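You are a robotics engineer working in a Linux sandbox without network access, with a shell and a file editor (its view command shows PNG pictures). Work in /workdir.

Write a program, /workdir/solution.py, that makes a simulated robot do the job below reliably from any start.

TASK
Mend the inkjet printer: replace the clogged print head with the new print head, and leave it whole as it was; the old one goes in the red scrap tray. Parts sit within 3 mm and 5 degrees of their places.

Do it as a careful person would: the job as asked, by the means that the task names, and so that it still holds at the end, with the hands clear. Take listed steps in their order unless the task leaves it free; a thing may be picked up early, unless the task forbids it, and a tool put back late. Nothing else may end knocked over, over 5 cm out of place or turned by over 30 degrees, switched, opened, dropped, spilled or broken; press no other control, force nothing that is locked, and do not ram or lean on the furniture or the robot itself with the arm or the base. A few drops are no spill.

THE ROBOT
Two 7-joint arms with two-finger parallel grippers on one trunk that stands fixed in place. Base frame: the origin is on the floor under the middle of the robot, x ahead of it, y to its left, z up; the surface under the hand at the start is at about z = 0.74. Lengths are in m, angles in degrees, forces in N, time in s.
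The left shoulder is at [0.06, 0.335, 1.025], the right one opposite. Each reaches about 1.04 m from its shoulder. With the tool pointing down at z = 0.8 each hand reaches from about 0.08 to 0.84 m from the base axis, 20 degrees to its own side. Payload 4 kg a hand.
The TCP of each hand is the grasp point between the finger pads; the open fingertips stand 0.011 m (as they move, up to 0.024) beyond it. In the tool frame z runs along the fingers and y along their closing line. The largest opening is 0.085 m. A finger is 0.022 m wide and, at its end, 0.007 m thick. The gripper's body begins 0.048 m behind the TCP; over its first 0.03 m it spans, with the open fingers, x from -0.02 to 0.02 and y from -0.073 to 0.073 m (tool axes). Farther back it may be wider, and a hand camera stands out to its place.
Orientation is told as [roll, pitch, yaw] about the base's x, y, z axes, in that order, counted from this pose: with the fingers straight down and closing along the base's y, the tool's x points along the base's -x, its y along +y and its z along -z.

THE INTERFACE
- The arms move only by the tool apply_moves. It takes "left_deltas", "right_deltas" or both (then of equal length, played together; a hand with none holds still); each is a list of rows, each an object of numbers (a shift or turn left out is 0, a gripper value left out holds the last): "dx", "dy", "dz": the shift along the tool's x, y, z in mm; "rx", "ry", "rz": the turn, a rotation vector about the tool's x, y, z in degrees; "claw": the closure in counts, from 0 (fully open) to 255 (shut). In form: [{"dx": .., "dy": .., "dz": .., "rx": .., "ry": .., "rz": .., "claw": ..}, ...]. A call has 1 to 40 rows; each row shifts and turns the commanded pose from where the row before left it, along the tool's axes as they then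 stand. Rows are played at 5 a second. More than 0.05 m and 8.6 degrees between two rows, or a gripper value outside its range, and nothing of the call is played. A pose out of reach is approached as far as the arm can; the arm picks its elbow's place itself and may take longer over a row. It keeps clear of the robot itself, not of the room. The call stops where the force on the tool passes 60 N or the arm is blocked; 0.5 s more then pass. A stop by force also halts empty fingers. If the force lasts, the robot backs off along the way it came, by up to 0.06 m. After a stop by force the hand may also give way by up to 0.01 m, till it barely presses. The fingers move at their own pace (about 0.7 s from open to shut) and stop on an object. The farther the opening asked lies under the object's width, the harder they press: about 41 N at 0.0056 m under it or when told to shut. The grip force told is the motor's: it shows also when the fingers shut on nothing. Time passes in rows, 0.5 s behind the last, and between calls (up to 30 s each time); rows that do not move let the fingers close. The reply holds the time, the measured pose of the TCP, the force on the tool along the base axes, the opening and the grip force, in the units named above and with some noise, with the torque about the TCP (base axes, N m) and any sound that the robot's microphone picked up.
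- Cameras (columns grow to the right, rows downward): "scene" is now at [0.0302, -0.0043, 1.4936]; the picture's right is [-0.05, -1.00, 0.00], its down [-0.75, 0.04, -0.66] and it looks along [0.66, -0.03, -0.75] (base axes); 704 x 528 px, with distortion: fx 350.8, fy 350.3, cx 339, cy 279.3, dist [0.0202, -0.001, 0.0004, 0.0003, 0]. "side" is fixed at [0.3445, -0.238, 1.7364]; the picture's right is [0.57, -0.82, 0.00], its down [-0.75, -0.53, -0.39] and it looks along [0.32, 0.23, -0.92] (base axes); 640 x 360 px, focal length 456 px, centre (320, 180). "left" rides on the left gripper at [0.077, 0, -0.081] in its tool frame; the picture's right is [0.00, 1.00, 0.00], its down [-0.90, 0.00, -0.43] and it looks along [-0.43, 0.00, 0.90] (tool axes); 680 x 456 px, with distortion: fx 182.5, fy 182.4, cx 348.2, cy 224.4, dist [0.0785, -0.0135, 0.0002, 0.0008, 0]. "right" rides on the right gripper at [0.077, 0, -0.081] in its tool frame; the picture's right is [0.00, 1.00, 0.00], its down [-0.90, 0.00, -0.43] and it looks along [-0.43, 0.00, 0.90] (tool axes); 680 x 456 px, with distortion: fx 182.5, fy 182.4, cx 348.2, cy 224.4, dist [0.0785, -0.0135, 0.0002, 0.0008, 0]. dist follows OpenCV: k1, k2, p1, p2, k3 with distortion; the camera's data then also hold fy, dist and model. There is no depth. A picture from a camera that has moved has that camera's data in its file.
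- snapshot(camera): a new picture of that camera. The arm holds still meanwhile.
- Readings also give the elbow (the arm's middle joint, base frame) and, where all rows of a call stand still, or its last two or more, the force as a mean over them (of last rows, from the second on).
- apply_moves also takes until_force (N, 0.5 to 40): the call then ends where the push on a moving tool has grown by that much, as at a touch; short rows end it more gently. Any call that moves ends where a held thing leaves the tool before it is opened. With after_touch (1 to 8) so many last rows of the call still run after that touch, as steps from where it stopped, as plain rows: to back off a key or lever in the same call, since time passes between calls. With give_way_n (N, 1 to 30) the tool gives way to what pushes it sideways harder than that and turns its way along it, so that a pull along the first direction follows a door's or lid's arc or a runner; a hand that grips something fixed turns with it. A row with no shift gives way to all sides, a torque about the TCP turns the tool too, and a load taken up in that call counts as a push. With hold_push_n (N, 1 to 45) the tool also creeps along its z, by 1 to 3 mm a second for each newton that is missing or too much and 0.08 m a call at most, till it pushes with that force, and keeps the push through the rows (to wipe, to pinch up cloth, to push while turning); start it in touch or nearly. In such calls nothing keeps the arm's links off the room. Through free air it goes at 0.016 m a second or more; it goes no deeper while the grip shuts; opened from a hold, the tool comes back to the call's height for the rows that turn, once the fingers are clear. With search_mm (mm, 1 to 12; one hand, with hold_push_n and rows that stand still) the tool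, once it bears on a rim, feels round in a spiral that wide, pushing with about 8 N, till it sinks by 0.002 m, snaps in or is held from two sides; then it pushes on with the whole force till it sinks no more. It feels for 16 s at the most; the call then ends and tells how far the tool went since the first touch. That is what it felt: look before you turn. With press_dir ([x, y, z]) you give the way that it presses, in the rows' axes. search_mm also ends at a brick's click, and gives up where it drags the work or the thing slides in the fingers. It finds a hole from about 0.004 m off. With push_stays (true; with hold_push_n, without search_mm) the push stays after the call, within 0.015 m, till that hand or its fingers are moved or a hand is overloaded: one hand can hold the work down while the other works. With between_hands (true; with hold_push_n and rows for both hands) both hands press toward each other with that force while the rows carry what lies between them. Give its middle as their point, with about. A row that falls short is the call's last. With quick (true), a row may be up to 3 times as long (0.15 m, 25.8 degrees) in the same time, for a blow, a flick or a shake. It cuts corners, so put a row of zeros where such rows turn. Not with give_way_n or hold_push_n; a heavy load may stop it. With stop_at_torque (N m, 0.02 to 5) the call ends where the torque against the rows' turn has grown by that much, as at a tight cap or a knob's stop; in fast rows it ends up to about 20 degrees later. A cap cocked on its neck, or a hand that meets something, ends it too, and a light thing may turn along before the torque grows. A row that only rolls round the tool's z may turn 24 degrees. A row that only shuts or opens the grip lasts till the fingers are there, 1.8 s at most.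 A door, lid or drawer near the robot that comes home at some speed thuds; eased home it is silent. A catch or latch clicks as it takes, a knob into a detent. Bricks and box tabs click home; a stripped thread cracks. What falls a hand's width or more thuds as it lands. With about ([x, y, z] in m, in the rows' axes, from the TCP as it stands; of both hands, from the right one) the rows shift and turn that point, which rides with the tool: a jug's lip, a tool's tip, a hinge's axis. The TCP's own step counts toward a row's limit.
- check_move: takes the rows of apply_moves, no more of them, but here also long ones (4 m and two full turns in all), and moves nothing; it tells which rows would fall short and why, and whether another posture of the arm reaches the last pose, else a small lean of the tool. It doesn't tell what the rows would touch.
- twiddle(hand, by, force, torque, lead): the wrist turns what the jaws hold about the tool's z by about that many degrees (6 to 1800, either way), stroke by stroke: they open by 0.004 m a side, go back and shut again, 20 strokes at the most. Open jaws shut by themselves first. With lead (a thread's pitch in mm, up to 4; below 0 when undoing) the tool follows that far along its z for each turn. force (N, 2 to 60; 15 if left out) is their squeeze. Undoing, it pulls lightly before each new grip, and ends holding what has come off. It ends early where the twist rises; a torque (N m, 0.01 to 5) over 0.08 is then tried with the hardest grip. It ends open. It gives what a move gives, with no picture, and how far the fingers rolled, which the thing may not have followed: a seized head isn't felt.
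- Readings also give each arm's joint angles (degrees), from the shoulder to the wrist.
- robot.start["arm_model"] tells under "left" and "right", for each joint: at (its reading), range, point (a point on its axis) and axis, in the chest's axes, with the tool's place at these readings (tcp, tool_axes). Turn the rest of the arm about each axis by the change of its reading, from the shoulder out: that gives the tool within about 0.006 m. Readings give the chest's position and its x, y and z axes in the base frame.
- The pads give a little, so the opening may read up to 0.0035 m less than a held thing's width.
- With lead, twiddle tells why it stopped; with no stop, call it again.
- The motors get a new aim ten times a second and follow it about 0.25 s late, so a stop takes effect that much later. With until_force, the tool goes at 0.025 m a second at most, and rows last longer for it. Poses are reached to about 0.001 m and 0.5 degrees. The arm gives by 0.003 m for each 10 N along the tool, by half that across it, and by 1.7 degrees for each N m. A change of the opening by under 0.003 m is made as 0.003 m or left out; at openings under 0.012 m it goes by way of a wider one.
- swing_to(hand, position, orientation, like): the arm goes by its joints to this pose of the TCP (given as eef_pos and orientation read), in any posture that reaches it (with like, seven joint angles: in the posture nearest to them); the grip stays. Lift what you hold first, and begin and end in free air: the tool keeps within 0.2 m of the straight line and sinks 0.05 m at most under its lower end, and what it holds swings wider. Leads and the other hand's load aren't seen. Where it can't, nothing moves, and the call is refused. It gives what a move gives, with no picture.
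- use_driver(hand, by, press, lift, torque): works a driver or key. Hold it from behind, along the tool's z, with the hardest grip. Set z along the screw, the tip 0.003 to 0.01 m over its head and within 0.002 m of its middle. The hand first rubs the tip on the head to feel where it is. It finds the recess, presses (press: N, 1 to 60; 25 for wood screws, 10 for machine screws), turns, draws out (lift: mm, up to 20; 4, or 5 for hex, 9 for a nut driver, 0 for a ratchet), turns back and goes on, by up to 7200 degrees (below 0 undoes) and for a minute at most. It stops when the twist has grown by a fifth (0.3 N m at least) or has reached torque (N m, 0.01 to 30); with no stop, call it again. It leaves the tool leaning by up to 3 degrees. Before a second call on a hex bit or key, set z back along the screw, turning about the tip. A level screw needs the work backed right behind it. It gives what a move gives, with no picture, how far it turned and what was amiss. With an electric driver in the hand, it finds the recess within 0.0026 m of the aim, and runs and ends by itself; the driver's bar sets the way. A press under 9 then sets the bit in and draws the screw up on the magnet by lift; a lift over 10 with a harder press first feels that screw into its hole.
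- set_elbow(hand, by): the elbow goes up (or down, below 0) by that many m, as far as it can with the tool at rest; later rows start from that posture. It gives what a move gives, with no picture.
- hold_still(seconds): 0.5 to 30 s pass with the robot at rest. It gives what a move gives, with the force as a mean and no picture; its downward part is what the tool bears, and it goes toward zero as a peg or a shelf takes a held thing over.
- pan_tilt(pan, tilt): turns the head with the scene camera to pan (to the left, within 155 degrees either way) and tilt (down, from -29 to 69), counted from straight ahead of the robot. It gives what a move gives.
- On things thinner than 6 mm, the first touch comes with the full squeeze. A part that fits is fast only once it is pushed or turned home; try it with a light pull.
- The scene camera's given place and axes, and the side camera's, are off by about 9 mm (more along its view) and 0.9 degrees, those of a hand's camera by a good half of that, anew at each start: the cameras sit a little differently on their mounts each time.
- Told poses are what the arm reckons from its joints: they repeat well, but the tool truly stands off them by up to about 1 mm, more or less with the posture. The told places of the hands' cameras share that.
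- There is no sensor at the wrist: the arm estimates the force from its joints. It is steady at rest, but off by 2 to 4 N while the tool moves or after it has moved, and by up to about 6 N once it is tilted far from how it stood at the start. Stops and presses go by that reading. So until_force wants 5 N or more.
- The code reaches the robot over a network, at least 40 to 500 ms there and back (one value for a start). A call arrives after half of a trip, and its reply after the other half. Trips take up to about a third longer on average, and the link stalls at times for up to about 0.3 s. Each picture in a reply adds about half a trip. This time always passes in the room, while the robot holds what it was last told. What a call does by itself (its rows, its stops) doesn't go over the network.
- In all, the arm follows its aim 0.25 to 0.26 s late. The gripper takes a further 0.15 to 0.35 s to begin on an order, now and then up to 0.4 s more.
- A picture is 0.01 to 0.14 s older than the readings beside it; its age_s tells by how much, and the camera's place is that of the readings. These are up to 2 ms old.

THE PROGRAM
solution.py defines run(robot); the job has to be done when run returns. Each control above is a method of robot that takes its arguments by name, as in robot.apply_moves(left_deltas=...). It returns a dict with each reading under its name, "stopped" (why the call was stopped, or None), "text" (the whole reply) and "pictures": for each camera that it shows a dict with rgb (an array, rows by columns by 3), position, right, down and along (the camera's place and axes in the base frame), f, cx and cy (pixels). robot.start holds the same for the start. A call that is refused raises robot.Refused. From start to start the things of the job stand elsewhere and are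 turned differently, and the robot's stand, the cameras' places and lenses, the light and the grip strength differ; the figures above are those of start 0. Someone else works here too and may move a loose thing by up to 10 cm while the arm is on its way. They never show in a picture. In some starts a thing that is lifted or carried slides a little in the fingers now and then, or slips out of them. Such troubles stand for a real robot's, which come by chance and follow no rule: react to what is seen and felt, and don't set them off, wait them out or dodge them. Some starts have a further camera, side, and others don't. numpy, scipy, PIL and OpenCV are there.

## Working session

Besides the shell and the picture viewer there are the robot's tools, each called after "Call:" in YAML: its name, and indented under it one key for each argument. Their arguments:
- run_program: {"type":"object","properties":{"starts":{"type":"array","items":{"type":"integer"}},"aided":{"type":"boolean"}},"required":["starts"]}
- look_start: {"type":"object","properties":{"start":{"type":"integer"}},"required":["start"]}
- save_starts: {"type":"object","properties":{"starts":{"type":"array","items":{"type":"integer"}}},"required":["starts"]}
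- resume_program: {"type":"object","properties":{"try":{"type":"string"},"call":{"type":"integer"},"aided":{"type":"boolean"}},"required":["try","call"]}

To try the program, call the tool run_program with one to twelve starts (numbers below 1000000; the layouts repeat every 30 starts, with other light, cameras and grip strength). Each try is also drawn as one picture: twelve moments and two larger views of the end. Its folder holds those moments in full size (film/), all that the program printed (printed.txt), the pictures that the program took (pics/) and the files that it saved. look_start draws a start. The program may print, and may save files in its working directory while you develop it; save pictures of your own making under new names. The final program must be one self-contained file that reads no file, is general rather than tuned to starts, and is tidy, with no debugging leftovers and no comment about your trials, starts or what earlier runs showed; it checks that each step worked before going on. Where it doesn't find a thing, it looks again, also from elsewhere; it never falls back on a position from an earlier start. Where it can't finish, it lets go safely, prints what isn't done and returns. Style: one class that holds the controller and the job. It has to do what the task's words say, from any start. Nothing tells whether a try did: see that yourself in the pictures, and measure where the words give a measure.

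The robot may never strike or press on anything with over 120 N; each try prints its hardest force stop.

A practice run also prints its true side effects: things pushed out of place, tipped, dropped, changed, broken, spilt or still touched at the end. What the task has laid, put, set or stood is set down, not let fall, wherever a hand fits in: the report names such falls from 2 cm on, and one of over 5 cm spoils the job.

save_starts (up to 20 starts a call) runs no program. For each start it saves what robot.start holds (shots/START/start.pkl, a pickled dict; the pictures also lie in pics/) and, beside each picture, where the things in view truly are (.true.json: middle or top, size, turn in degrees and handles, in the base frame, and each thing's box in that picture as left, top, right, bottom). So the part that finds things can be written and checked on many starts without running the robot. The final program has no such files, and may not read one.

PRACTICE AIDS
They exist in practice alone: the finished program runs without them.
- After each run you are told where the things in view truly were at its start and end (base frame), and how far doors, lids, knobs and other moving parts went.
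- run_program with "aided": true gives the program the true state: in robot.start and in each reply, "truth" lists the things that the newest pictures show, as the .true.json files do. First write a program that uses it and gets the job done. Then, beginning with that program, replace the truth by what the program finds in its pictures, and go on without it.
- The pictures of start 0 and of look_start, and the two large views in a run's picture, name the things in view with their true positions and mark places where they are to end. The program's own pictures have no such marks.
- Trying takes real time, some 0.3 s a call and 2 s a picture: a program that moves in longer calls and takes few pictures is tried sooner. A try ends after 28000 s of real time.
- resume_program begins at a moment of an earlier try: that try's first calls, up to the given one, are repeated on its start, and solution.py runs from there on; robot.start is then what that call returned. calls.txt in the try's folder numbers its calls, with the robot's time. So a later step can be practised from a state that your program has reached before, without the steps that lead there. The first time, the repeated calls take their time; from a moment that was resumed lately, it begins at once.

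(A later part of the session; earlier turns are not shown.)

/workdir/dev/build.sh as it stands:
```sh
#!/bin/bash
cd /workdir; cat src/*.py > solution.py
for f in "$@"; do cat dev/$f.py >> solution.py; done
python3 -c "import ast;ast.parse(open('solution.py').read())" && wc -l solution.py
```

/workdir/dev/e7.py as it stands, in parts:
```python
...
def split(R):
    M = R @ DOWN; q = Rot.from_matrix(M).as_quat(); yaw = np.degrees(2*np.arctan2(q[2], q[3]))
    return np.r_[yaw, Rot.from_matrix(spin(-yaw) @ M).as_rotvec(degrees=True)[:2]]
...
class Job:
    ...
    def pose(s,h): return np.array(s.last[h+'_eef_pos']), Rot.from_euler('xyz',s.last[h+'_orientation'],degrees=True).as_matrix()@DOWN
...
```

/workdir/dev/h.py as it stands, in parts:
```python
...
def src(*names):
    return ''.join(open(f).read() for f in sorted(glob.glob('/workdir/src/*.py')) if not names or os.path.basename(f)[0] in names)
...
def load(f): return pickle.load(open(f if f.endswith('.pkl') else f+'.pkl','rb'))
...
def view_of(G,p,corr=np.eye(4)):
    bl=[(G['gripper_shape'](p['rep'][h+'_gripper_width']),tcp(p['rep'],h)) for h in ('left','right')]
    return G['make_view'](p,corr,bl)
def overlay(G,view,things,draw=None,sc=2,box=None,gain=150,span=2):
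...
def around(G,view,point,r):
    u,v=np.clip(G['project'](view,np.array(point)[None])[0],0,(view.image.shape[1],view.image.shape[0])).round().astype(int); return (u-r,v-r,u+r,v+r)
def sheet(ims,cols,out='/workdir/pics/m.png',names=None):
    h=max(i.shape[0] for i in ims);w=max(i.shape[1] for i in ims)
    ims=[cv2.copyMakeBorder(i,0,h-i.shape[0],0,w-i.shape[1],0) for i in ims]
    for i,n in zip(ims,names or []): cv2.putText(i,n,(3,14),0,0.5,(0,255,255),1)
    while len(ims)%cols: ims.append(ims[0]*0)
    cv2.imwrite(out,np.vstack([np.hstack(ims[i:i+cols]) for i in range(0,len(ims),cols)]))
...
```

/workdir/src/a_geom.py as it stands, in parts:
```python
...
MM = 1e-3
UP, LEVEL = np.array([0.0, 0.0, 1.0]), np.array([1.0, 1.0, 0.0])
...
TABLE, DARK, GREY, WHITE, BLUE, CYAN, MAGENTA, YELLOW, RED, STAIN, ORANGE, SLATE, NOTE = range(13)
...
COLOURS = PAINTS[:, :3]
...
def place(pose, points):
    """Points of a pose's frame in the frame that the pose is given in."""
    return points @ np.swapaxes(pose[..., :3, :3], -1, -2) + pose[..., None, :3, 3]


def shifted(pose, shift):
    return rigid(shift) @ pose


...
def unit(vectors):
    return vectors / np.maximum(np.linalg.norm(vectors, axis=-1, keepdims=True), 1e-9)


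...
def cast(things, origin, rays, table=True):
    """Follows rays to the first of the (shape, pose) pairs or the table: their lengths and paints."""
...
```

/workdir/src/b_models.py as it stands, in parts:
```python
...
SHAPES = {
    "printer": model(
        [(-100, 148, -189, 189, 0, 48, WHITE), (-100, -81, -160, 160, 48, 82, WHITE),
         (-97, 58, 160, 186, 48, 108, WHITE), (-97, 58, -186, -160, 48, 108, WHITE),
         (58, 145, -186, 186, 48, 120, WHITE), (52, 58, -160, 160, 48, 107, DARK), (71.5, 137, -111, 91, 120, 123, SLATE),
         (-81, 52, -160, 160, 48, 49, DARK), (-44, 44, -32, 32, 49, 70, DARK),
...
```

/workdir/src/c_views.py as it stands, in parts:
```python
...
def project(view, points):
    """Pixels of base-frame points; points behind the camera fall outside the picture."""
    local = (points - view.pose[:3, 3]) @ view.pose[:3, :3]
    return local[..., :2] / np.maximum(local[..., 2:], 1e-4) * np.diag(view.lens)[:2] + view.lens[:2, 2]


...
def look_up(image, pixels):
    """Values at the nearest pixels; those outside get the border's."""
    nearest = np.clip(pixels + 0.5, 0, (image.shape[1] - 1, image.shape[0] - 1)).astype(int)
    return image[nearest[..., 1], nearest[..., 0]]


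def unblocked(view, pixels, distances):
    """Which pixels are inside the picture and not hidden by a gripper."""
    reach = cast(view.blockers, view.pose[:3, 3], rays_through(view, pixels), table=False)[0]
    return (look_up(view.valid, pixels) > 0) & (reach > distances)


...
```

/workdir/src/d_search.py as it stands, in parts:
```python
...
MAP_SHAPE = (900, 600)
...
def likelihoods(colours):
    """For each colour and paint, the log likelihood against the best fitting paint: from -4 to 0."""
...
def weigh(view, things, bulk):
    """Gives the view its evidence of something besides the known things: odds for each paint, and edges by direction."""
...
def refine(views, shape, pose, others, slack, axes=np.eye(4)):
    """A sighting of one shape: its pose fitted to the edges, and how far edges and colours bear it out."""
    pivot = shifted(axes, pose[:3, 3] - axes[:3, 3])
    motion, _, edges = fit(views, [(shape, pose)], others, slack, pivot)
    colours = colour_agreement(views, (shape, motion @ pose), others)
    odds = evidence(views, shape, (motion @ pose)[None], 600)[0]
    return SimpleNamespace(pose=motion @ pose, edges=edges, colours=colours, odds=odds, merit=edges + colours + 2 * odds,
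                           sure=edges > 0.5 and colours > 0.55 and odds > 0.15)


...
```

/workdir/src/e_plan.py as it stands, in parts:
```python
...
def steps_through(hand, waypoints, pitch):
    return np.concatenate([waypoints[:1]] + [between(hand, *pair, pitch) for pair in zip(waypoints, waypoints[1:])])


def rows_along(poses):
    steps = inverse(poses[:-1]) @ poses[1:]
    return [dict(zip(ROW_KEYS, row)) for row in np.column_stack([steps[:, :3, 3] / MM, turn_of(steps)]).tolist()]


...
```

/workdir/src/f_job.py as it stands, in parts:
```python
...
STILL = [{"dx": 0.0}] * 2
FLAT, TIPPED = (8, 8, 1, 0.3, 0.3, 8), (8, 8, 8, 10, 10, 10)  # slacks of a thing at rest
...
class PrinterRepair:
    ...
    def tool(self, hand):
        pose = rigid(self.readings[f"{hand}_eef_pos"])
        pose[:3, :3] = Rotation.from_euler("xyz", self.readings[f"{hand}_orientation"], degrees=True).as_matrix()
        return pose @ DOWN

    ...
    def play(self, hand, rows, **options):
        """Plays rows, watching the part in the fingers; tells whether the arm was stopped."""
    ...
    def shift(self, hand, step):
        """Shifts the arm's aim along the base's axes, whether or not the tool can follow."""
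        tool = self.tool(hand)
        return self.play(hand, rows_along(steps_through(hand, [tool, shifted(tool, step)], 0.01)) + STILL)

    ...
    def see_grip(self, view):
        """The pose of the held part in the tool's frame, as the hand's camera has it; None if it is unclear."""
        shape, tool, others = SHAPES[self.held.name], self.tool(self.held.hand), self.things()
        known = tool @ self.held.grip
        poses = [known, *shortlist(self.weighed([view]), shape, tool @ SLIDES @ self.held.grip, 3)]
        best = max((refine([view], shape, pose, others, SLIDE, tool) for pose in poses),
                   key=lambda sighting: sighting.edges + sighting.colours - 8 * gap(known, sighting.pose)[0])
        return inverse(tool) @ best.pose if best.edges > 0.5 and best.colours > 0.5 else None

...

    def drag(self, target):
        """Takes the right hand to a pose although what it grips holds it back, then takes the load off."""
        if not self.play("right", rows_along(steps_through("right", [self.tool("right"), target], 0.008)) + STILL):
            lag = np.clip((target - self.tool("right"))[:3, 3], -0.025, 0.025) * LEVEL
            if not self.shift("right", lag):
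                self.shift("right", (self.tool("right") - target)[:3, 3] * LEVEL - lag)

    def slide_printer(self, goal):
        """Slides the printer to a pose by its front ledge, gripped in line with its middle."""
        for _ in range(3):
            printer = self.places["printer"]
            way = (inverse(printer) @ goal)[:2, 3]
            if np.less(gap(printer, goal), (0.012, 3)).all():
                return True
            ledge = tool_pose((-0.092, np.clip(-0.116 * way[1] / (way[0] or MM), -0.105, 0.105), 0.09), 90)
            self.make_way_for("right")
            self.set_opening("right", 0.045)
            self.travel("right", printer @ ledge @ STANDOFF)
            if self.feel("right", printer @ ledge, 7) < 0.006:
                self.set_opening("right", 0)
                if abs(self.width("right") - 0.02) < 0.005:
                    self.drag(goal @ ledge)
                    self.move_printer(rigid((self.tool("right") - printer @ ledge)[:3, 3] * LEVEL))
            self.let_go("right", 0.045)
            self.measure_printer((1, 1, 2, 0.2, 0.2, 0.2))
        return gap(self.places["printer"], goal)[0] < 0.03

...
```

```bash
cd /workdir; for d in runs/013_*; do echo == $d; grep  "Trying\|HUNT\|found\|PICK\|SLIDE\|measured\|CHECK\|unsure\|survey\|could not\|vs ref [1-9][0-9]\.\|vs ref [3-9]\." $d/printed.txt | cut -c1-190; done
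```

```text
== runs/013_start19
  measured printer: p[615.9, -89.2, 740.0] yaw 0.2 tilt 0.0 ERR [-0.1, 0.8, 0.0] dyaw 0.2 (true tilt 0) mount p[3.3, -1.3, 4.9] r[0.2, -0.5, -0.4]
  survey ['p[613.5, 233.6, 739.8] yaw -151.9 tilt 0.1', 'p[745.7, 151.1, 764.5] yaw -91.5 tilt 0.1']
SLIDE to p[541.3, -147.9, 740.0] yaw 0.2 tilt 0.0
  measured printer: p[539.1, -141.5, 740.0] yaw 0.9 tilt 0.0 ERR [0.1, 1.0, -0.0] dyaw -0.1 (true tilt 0) mount p[3.1, -1.1, 4.8] r[0.3, -0.4, -0.3]
PICK colour cartridge table right seating True w 53 gape 0.018 p[544.2, -152.4, 883.5] yaw 90.9 tilt 0.0 0.1 s
PICK black cartridge table right seating True w 53 gape 0.018 p[543.6, -125.8, 883.4] yaw 90.9 tilt 0.0 0.1 s
PICK old head tray right seating True w 8 gape 0.018 p[511.3, -142.0, 866.5] yaw 90.9 tilt 0.0 0.2 s
PICK old head tray left seating True w 8 gape 0.02 p[385.5, -42.5, 796.0] yaw 90.3 tilt 0.2 0.5 s
Trying again: the fingers missed the old head.
HUNT ('old head', array([ 0.35799816, -0.04241907,  0.76434524]))
  found old head: p[386.0, 18.9, 765.9] yaw -177.8 tilt 0.6 ERR [-0.0, -0.1, 0.9] dyaw 0.2 (true tilt 0) 77 s
PICK old head tray left seating False w 29 gape 0.02 p[413.5, 19.9, 797.2] yaw -177.8 tilt 0.6 0.4 s
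    sighting e 0.70 c 0.45 o 0.32 unsure p[611.8, 230.0, 768.5] yaw -166.6 tilt 0.2
Trying again: the old head is not where it was.
HUNT ('old head', array([0.61269569, 0.23056667, 0.76771878]))
  found old head: p[612.2, 230.0, 769.3] yaw -166.7 tilt 0.2 ERR [0.2, 0.0, 0.3] dyaw 0.3 (true tilt 0) 33 s
PICK new head printer left seating False w 8 gape 0.02 p[742.1, 179.1, 795.5] yaw 178.5 tilt 14.9 0.5 s
PICK new head printer right seating True w 8 gape 0.02 p[385.3, -45.9, 796.3] yaw -90.5 tilt 0.1 0.5 s
    sighting e 0.71 c 0.52 o 0.49 unsure p[357.8, -44.6, 764.7] yaw 179.8 tilt 0.1
Trying again: the new head is not where it was.
HUNT ('new head', array([ 0.35740071, -0.04560425,  0.76454346]))
  found new head: p[357.4, -44.8, 764.2] yaw 179.9 tilt 0.2 ERR [0.4, 0.2, -0.8] dyaw -0.1 (true tilt 0) 31 s
PICK new head printer right seating True w 8 gape 0.02 p[385.2, -44.8, 796.1] yaw -90.1 tilt 0.2 0.4 s
PICK black cartridge printer right seating True w 53 gape 0.02 p[359.5, -204.5, 799.2] yaw -149.9 tilt 0.1 0.3 s
PICK colour cartridge printer right seating True w 53 gape 0.02 p[363.1, -295.2, 798.9] yaw -179.4 tilt 0.1 0.4 s
SLIDE to p[615.9, -89.2, 740.0] yaw 0.2 tilt 0.0
  measured printer: p[623.7, -98.5, 739.8] yaw -2.0 tilt 0.0 ERR [-0.3, 0.6, -0.2] dyaw -0.0 (true tilt 0) mount p[3.2, -1.2, 5.1] r[0.3, -0.5, -0.4]
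  measured printer: p[614.8, -95.8, 739.8] yaw -0.7 tilt 0.0 ERR [-0.2, 0.8, -0.2] dyaw 0.3 (true tilt 0) mount p[3.2, -1.2, 5.1] r[0.3, -0.5, -0.4]
== runs/013_start25
  measured printer: p[666.5, -39.0, 740.0] yaw 0.0 tilt 0.0 ERR [0.5, 1.0, 0.0] dyaw 0.0 (true tilt 0) mount p[4.0, -2.9, 10.7] r[0.1, 0.2, 0.4]
  survey ['p[618.6, 259.5, 739.6] yaw 0.1 tilt 0.1', 'p[767.3, 259.1, 764.3] yaw -46.1 tilt 0.0']
SLIDE to p[543.1, -148.6, 740.0] yaw 0.0 tilt 0.0
  measured printer: p[542.1, -137.0, 740.1] yaw -0.0 tilt 0.1 ERR [1.1, 1.0, 0.1] dyaw -0.0 (true tilt 0) mount p[4.1, -3.1, 10.6] r[0.1, 0.2, 0.4]
PICK colour cartridge table right seating True w 53 gape 0.018 p[546.9, -148.0, 883.7] yaw 90.0 tilt 0.1 0.1 s
PICK black cartridge table right seating True w 53 gape 0.018 p[546.9, -121.1, 883.5] yaw 90.1 tilt 0.1 0.1 s
PICK old head tray right seating True w 8 gape 0.018 p[514.1, -137.1, 866.8] yaw 90.1 tilt 0.1 0.2 s
PICK old head tray left seating True w 8 gape 0.02 p[390.2, -37.3, 795.9] yaw 90.1 tilt 0.3 0.5 s
PICK new head printer left seating True w 8 gape 0.02 p[747.9, 279.2, 796.1] yaw -136.1 tilt 0.0 0.5 s
PICK new head printer right seating True w 8 gape 0.02 p[390.6, -37.4, 796.0] yaw -90.2 tilt 0.1 0.5 s
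PICK black cartridge printer right seating True w 53 gape 0.02 p[362.0, -197.9, 799.1] yaw -149.9 tilt 0.1 0.3 s
PICK colour cartridge printer right seating True w 53 gape 0.02 p[363.9, -288.5, 799.1] yaw -165.8 tilt 0.0 0.3 s
SLIDE to p[666.5, -39.0, 740.0] yaw 0.0 tilt 0.0
  measured printer: p[675.2, -65.3, 740.0] yaw -5.1 tilt 0.1 ERR [1.1, 1.6, -0.0] dyaw -0.1 (true tilt 0) mount p[3.9, -3.0, 11.0] r[0.1, 0.3, 0.4]
  measured printer: p[658.3, -48.1, 740.0] yaw -3.3 tilt 0.1 ERR [0.3, 1.6, -0.0] dyaw -0.3 (true tilt 0) mount p[4.0, -3.1, 10.7] r[0.1, 0.2, 0.4]
  measured printer: p[669.2, -45.9, 739.9] yaw -2.4 tilt 0.1 ERR [1.2, 1.3, -0.1] dyaw -0.4 (true tilt 0) mount p[4.0, -3.0, 10.8] r[0.1, 0.2, 0.5]
== runs/013_start6
  measured printer: p[666.2, -238.2, 740.0] yaw 0.1 tilt 0.0 ERR [0.2, 1.8, 0.0] dyaw 0.1 (true tilt 0) mount p[4.5, -3.8, 6.6] r[0.2, 0.7, 0.1]
  survey ['p[619.0, 59.5, 740.0] yaw -0.2 tilt 0.0', 'p[796.6, 51.6, 764.5] yaw -152.0 tilt 0.0']
SLIDE to p[574.2, -262.0, 740.0] yaw 0.1 tilt 0.0
  measured printer: p[575.2, -258.9, 740.1] yaw 0.1 tilt 0.1 ERR [0.2, 2.1, 0.1] dyaw 0.1 (true tilt 0) mount p[4.6, -4.0, 6.6] r[0.2, 0.6, 0.1]
PICK colour cartridge table right seating True w 53 gape 0.018 p[580.1, -270.0, 883.6] yaw 90.1 tilt 0.1 0.1 s
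PICK black cartridge table right seating True w 53 gape 0.018 p[580.0, -243.5, 883.5] yaw 90.3 tilt 0.1 0.1 s
  grip seen  black cartridge: p[397.2, -319.8, 766.9] yaw 89.9 tilt 1.7 ERR [0.2, 1.2, -1.1] dyaw -0.1 (true tilt 0) | vs ref 6.4 mm 0.7 deg
PICK old head tray right seating True w 8 gape 0.018 p[547.4, -259.2, 866.7] yaw 90.3 tilt 0.1 0.2 s
PICK new head printer right seating False w 52 gape 0.02 p[813.3, 60.5, 775.7] yaw -152.0 tilt 30.0 0.5 s
PICK new head printer right seating True w 8 gape 0.02 p[402.6, -133.1, 796.5] yaw 165.0 tilt 0.1 0.4 s
PICK black cartridge printer right seating True w 53 gape 0.02 p[394.8, -319.0, 799.4] yaw -179.8 tilt 0.1 0.3 s
PICK colour cartridge printer right seating True w 53 gape 0.02 p[396.4, -410.3, 799.0] yaw -164.8 tilt 0.1 0.3 s
SLIDE to p[666.2, -238.2, 740.0] yaw 0.1 tilt 0.0
  measured printer: p[663.8, -243.3, 739.9] yaw -1.7 tilt 0.1 ERR [-0.2, 1.9, -0.1] dyaw 0.3 (true tilt 0) mount p[4.5, -3.9, 6.7] r[0.1, 0.6, 0.1]
== runs/013_start8
  measured printer: p[615.6, -89.2, 740.0] yaw 0.1 tilt 0.0 ERR [-0.4, 0.8, -0.0] dyaw 0.1 (true tilt 0) mount p[-2.9, 0.0, -18.7] r[0.3, -0.1, 0.1]
  survey ['p[568.2, 208.8, 740.0] yaw -179.9 tilt 0.0', 'p[738.9, 204.9, 764.6] yaw 138.4 tilt 0.1']
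SLIDE to p[540.9, -148.0, 740.0] yaw 0.1 tilt 0.0
  measured printer: p[539.3, -141.3, 740.0] yaw 0.2 tilt 0.0 ERR [-0.7, 0.7, -0.0] dyaw 0.2 (true tilt 0) mount p[-2.8, 0.2, -18.8] r[0.3, -0.1, 0.1]
PICK colour cartridge table right seating True w 53 gape 0.018 p[544.3, -152.4, 883.5] yaw 90.2 tilt 0.0 0.1 s
PICK black cartridge table right seating True w 53 gape 0.018 p[544.2, -125.3, 883.6] yaw 90.4 tilt 0.0 0.1 s
PICK old head tray right seating True w 8 gape 0.018 p[511.9, -141.2, 866.7] yaw 90.3 tilt 0.0 0.2 s
PICK old head tray left seating True w 8 gape 0.02 p[386.4, -40.4, 795.6] yaw 90.6 tilt 0.2 0.5 s
PICK new head printer left seating False w 52 gape 0.02 p[738.9, 204.8, 763.6] yaw 138.4 tilt 0.1 0.5 s
PICK new head printer right seating True w 8 gape 0.02 p[366.0, -70.1, 796.1] yaw -164.8 tilt 0.1 0.4 s
PICK black cartridge printer right seating True w 53 gape 0.02 p[361.2, -200.8, 798.8] yaw -134.5 tilt 0.1 0.3 s
PICK colour cartridge printer right seating True w 53 gape 0.02 p[361.4, -291.7, 798.8] yaw -179.8 tilt 0.0 0.3 s
SLIDE to p[615.6, -89.2, 740.0] yaw 0.1 tilt 0.0
  measured printer: p[585.5, -115.9, 739.7] yaw -1.5 tilt 0.1 ERR [-0.5, 0.3, -0.3] dyaw 0.5 (true tilt 0) mount p[-2.8, 0.0, -18.5] r[0.4, -0.1, 0.1]
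  measured printer: p[620.6, -93.6, 739.7] yaw -1.7 tilt 0.1 ERR [-0.4, 0.6, -0.3] dyaw 0.3 (true tilt 0) mount p[-2.9, 0.1, -18.6] r[0.4, -0.1, 0.1]
```

View /workdir/runs/013_start19/film.png

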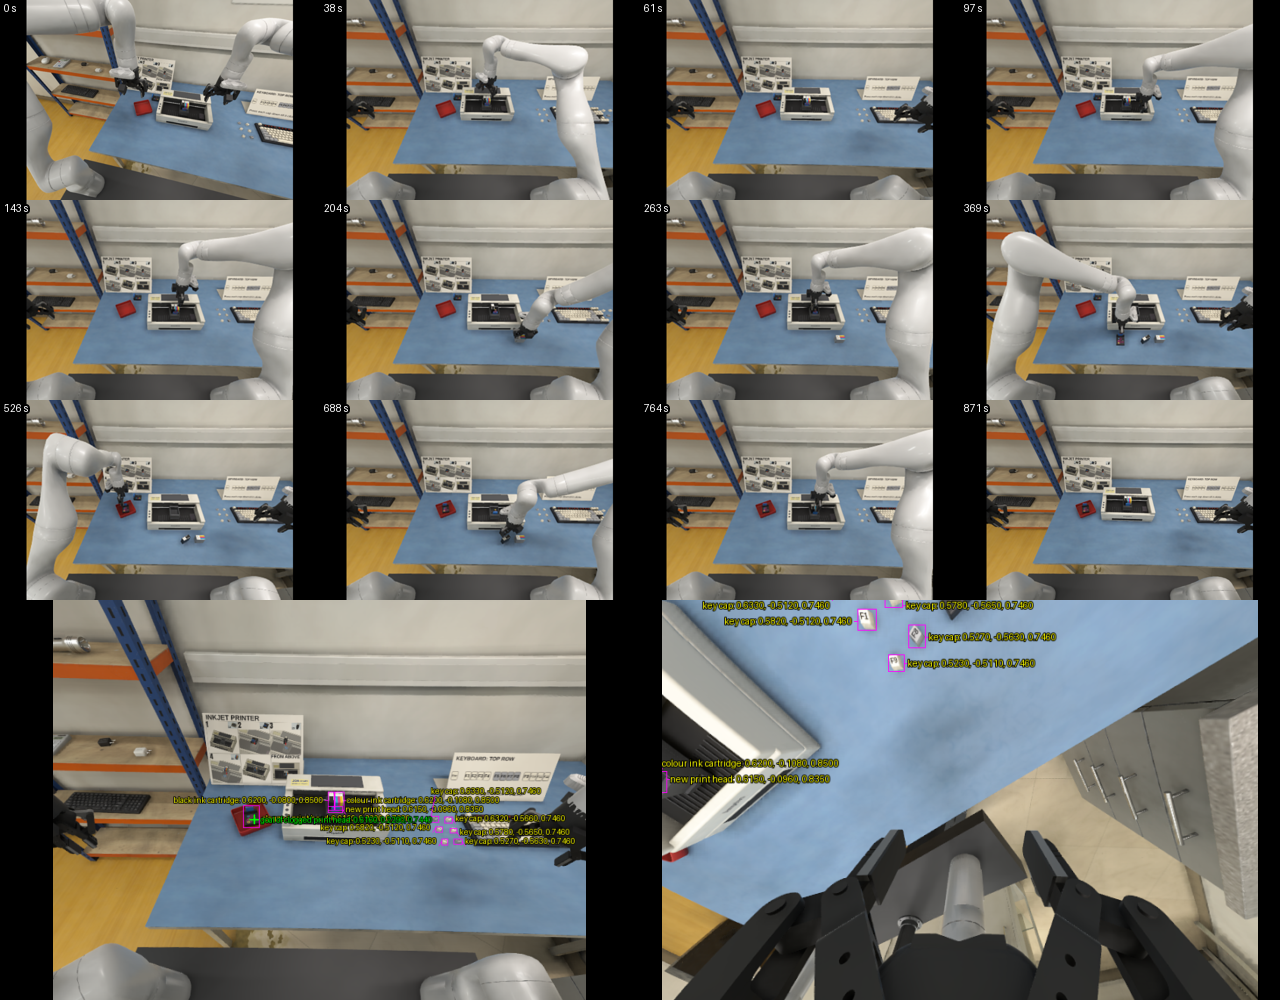

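```bash
cd /workdir && grep -n -B3 "unsure" runs/013_start19/printed.txt | cut -c1-160; grep -A12 "SLIDE to p\[615" runs/013_start8/printed.txt | cut -c1-250; grep -A10 "SLIDE to p\[666" runs/013_start25/printed.txt | cut -c1-250;  grep -h "sighting" runs/01[23]_start*/printed.txt | grep SURE | awk '{print $3,$5,$7}' | sort -k2 -n | head -30
```

```text
245-      #205 apply l 7 t 505.5 [0.6406, 0.2375, 0.8618] [0.4, 0.2, -167.1] F [-0.1, -1.0, 0.4] w 0.0459 j [10, 46, 2, 70, -2, 63, -20]   
246-    look 034_left
247-  confirm old head
248:    sighting e 0.70 c 0.45 o 0.32 unsure p[611.8, 230.0, 768.5] yaw -166.6 tilt 0.2
--
296-      #241 apply r 21 t 598.1 [0.3847, -0.0451, 0.8558] [0.2, 0.2, -90.4] F [0.5, -0.1, 0.7] w 0.0278 j [-1, 56, -76, 104, 59, 70, -4]   
297-    look 042_right
298-  confirm new head
299:    sighting e 0.71 c 0.52 o 0.49 unsure p[357.8, -44.6, 764.7] yaw 179.8 tilt 0.1
SLIDE to p[615.6, -89.2, 740.0] yaw 0.1 tilt 0.0
      #266 apply r 1 t 507.6 [0.5453, -0.1527, 0.9433] [0.0, 0.1, 90.1] F [0.1, 2.3, 0.4] w 0.0452 j [8, 35, -20, 80, 12, 68, -119]   
      #268 apply r 9 t 510.4 [0.4486, -0.2211, 0.8894] [0.0, 0.1, 90.6] F [1.4, -0.6, 2.4] w 0.0452 j [0, 26, -21, 108, 12, 49, -116]   
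      #269 apply r 12 t 513.4 [0.4489, -0.2198, 0.8291] [0.1, -0.4, 90.6] F [1.3, 0.4, 1.3] w 0.0452 j [2, 32, -19, 112, 16, 39, -120] {'until_force': 7}  
      #270 apply r 1 t 515.2 [0.4491, -0.2198, 0.8294] [0.0, -0.4, 90.4] F [1.5, 0.0, 3.2] w 0.0201 j [2, 32, -19, 112, 15, 39, -120]   
      #271 apply r 14 t 519.1 [0.4935, -0.1848, 0.8282] [3.2, 3.4, 88.6] F [6.0, 4.5, 1.3] w 0.0209 j [10, 39, -15, 97, 15, 51, -124]  stopped in row 14 (right hand): the arm was blocked; the commanded pose is now the measure 
      #272 apply r 1 t 520.9 [0.4934, -0.1848, 0.8282] [3.3, 3.4, 88.6] F [0.5, 0.4, 1.7] w 0.0452 j [10, 39, -15, 97, 14, 51, -123]   
      #273 apply r 7 t 522.9 [0.4947, -0.1839, 0.8873] [4.3, 3.4, 89.1] F [0.9, -0.4, 0.9] w 0.0452 j [9, 34, -16, 92, 12, 61, -120]   
      #274 apply r 1 t 524.3 [0.4946, -0.1839, 0.8873] [4.3, 3.4, 89.2] F [0.8, -0.4, 0.8] w 0.0851 j [9, 34, -16, 92, 12, 61, -120]   
      #276 apply r 9 t 527.2 [0.5862, -0.1054, 0.9394] [0.1, 0.4, 98.3] F [-0.2, 0.8, 1.1] w 0.0851 j [14, 42, -19, 67, 13, 73, -114]   
    look 044_right
      #279 apply r 18 t 531.8 [0.5846, -0.1057, 0.9394] [-0.2, -0.1, -156.3] F [0.8, 0.0, 1.5] w 0.0851 j [3, 47, -43, 67, 31, 77, -19]   
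    look 045_right
SLIDE to p[666.5, -39.0, 740.0] yaw 0.0 tilt 0.0
      #268 apply r 1 t 526.5 [0.5467, -0.1486, 0.9437] [-0.4, 0.2, 90.4] F [1.1, -0.3, -0.5] w 0.0448 j [16, 33, -8, 80, 5, 66, -114]   
      #270 apply r 9 t 529.2 [0.4498, -0.2283, 0.8897] [0.0, -0.4, 90.4] F [2.2, 1.0, 2.7] w 0.0448 j [8, 24, -9, 108, 4, 48, -108]   
      #271 apply r 12 t 532.2 [0.4509, -0.2279, 0.829] [0.1, -0.1, 90.0] F [1.4, -0.1, 1.4] w 0.0448 j [10, 31, -7, 112, 6, 38, -110] {'until_force': 7}  
      #272 apply r 1 t 533.6 [0.4505, -0.2279, 0.8292] [0.2, -0.1, 90.0] F [-0.4, -0.5, 3.7] w 0.02 j [9, 31, -7, 112, 6, 38, -110]   
      #273 apply r 22 t 538.6 [0.5637, -0.1395, 0.8264] [1.4, 1.6, 88.0] F [-23.0, -10.3, 3.6] w 0.0211 j [18, 45, -5, 82, 6, 56, -117]   
      #274 apply r 4 t 540.0 [0.5775, -0.1296, 0.8264] [0.8, 1.3, 87.8] F [-17.5, -13.3, 0.2] w 0.0211 j [19, 46, -5, 78, 5, 56, -118]   
      #275 apply r 4 t 541.4 [0.5774, -0.1296, 0.8265] [0.4, 1.0, 87.9] F [-0.9, 0.3, -2.3] w 0.0211 j [19, 46, -5, 79, 5, 56, -117]   
      #276 apply r 1 t 542.7 [0.5783, -0.1298, 0.8308] [-0.1, 0.0, 89.9] F [3.2, -2.4, 0.3] w 0.0456 j [18, 45, -6, 80, 5, 55, -115]   
      #277 apply r 7 t 544.7 [0.578, -0.1292, 0.8907] [-0.1, 0.0, 89.9] F [0.2, -1.8, -0.7] w 0.0456 j [18, 41, -6, 76, 4, 63, -114]   
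      #278 apply r 1 t 546.1 [0.5779, -0.1292, 0.8906] [-0.1, 0.0, 89.9] F [0.2, -1.8, -0.7] w 0.0851 j [18, 41, -6, 76, 4, 63, -114]   
0.67 0.55 0.49
0.71 0.56 0.44
0.86 0.56 0.44
0.72 0.57 0.48
0.85 0.57 0.43
0.88 0.57 0.44
0.89 0.57 0.44
0.66 0.58 0.56
0.70 0.59 0.53
0.76 0.60 0.55
0.86 0.60 0.30
0.86 0.60 0.30
0.85 0.61 0.44
0.57 0.62 0.32
0.78 0.62 0.35
0.87 0.62 0.48
0.76 0.63 0.54
0.71 0.64 0.59
0.81 0.67 0.59
0.81 0.67 0.59
0.82 0.67 0.59
0.87 0.67 0.45
0.87 0.67 0.45
0.78 0.68 0.54
0.79 0.68 0.47
0.79 0.68 0.47
0.82 0.68 0.54
0.84 0.68 0.41
0.84 0.68 0.41
0.84 0.68 0.60
```

```bash
cd /workdir && cat > dev/t17.py <<'EOF'
from h import *
G={}; exec(src('a','b','c','d','e','f'),G); globals().update({k:v for k,v in G.items() if k[0]!='_'})
none=np.zeros(MAP_SHAPE,bool); ims=[];names=[]
PN='TABLE DARK GREY WHITE BLUE CYAN MAGENTA YELLOW RED STAIN ORANGE SLATE NOTE'.split()
for a in sys.argv[1:]:
    f,n=a.split(':'); n=[k for k in SHAPES if k.startswith(n)][0]
    p=load('/workdir/runs/'+f); st=p['state']; v=view_of(G,p,st['mounts'][p['hand']])
    oth=[(SHAPES[m],T) for m,T in st['places'].items() if m!=n]; sh=SHAPES[n]
    weigh(v,oth,none); r=refine([v],sh,st['places'][n],oth,FLAT); pose=r.pose
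    print(f,'e %.2f c %.2f o %.2f m %.2f'%(r.edges,r.colours,r.odds,r.merit))
    points=place(pose,sh.skin[:700]); eye=v.pose[:3,3]; px,d=project(v,points),np.linalg.norm(points-eye,axis=1)
    seen=unblocked(v,px,d)&(cast([(sh,pose)]+oth,eye,unit(points-eye))[0]>d-MM)&((sh.normals[:700]@pose[:3,:3].T*unit(eye-points)).sum(1)>.2)
    for k in np.unique(sh.skin_paints[:700][seen]):
        m=seen&(sh.skin_paints[:700]==k); c=look_up(v.image,px[m]); print('   ',PN[k],m.sum(),np.median(c,0).round(2),COLOURS[k],np.minimum((likelihoods(c)[:,k]+4)/3,1).mean().round(2))
    ims.append(overlay(G,v,[(sh,r.pose)]+oth,[(sh,r.pose)],4,around(G,v,pose[:3,3],60)))
sheet(ims,3)
EOF
grep -n -B2 "c 0.5[5-9]" runs/01[23]*/printed.txt | grep "look\|confirm" | cut -c1-100; cd dev; python3 t17.py 013_start19/034_left:old 013_start19/042_right:new
```

```text
runs/012_start0/printed.txt-429-    look 054_right
runs/012_start0/printed.txt-430-  confirm black cartridge
runs/012_start0/printed.txt-436-    look 055_right
runs/012_start0/printed.txt-437-  confirm black cartridge
runs/013_start19/printed.txt-266-    look 038_left
runs/013_start19/printed.txt-267-  confirm new head
runs/013_start19/printed.txt-317-    look 046_right
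runs/013_start19/printed.txt-318-  confirm new head
runs/013_start25/printed.txt-205-    look 027_left
runs/013_start25/printed.txt-206-  confirm old head
runs/013_start25/printed.txt-215-    look 028_left
runs/013_start25/printed.txt-216-  confirm new head
runs/013_start8/printed.txt-206-    look 027_left
runs/013_start8/printed.txt-207-  confirm old head
013_start19/034_left e 0.70 c 0.45 o 0.32 m 1.79
    DARK 112 [0.51 0.48 0.55] [0.26 0.28 0.3 ] 0.29
    GREY 1 [1.45 1.56 1.65] [0.6  0.67 0.72] 0.0
    BLUE 11 [0.31 0.31 0.47] [0.31 0.56 0.92] 0.72
    MAGENTA 2 [1.33 0.91 1.24] [0.99 0.5  0.77] 1.0
    YELLOW 3 [1.26 1.3  1.  ] [1.19 1.11 0.41] 0.04
    STAIN 53 [0.72 0.43 0.68] [0.5  0.31 0.45] 0.85
    ORANGE 8 [0.51 0.1  0.06] [0.8  0.57 0.25] 0.0
013_start19/042_right e 0.71 c 0.52 o 0.49 m 2.22
    DARK 151 [0.53 0.56 0.6 ] [0.26 0.28 0.3 ] 0.53
    GREY 1 [1.24 1.34 1.4 ] [0.6  0.67 0.72] 0.34
    BLUE 20 [0.45 0.7  1.07] [0.31 0.56 0.92] 1.0
    CYAN 2 [1.03 1.26 1.39] [0.41 0.94 1.21] 0.0
    MAGENTA 2 [1.27 1.1  1.27] [0.99 0.5  0.77] 0.5
    YELLOW 3 [1.3  1.33 1.01] [1.19 1.11 0.41] 0.09
```

View /workdir/pics/m.png

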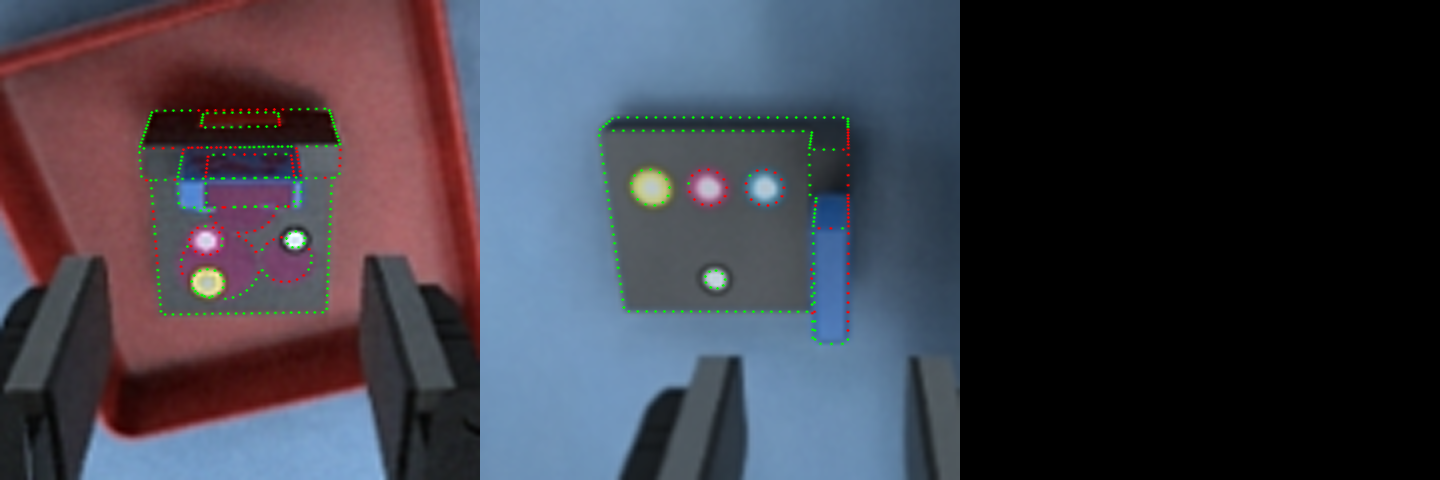

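```bash
cd /workdir && python3 - <<'EOF'
f='src/f_job.py'; s=open(f).read()
def rep(a,b,n=1):
    global s
    assert s.count(a)>=1,a
    assert n==0 or s.count(a)==n,(a,s.count(a))
    s=s.replace(a,b)
a=s.index('    def drag(self'); b=s.index('    def slide_printer(self')
s=s[:a]+'''    def drag(self, target, lift):
        """Takes the right hand to a pose although what it grips holds it back, then takes the load off."""
        path = steps_through("right", [self.tool("right"), shifted(self.tool("right"), lift), shifted(target, lift)], 0.008)
        if not self.play("right", rows_along(path) + STILL):
            lag = np.clip((target - self.tool("right"))[:3, 3], -0.025, 0.025) * LEVEL
            if not self.shift("right", lag):
                self.shift("right", (self.tool("right") - target)[:3, 3] * LEVEL - lag - lift)

'''+s[b:]
rep('self.drag(goal @ ledge)','self.drag(goal @ ledge, 0.005 * UP * (way[0] > 0))  # pushing would press it on the table')
rep('best.colours > 0.5','best.colours > 0.4')
open(f,'w').write(s)
f='src/d_search.py'; s=open(f).read(); rep('colours > 0.55','colours > 0.4'); open(f,'w').write(s)
EOF
dev/build.sh debug
```

```text
1422 solution.py
```

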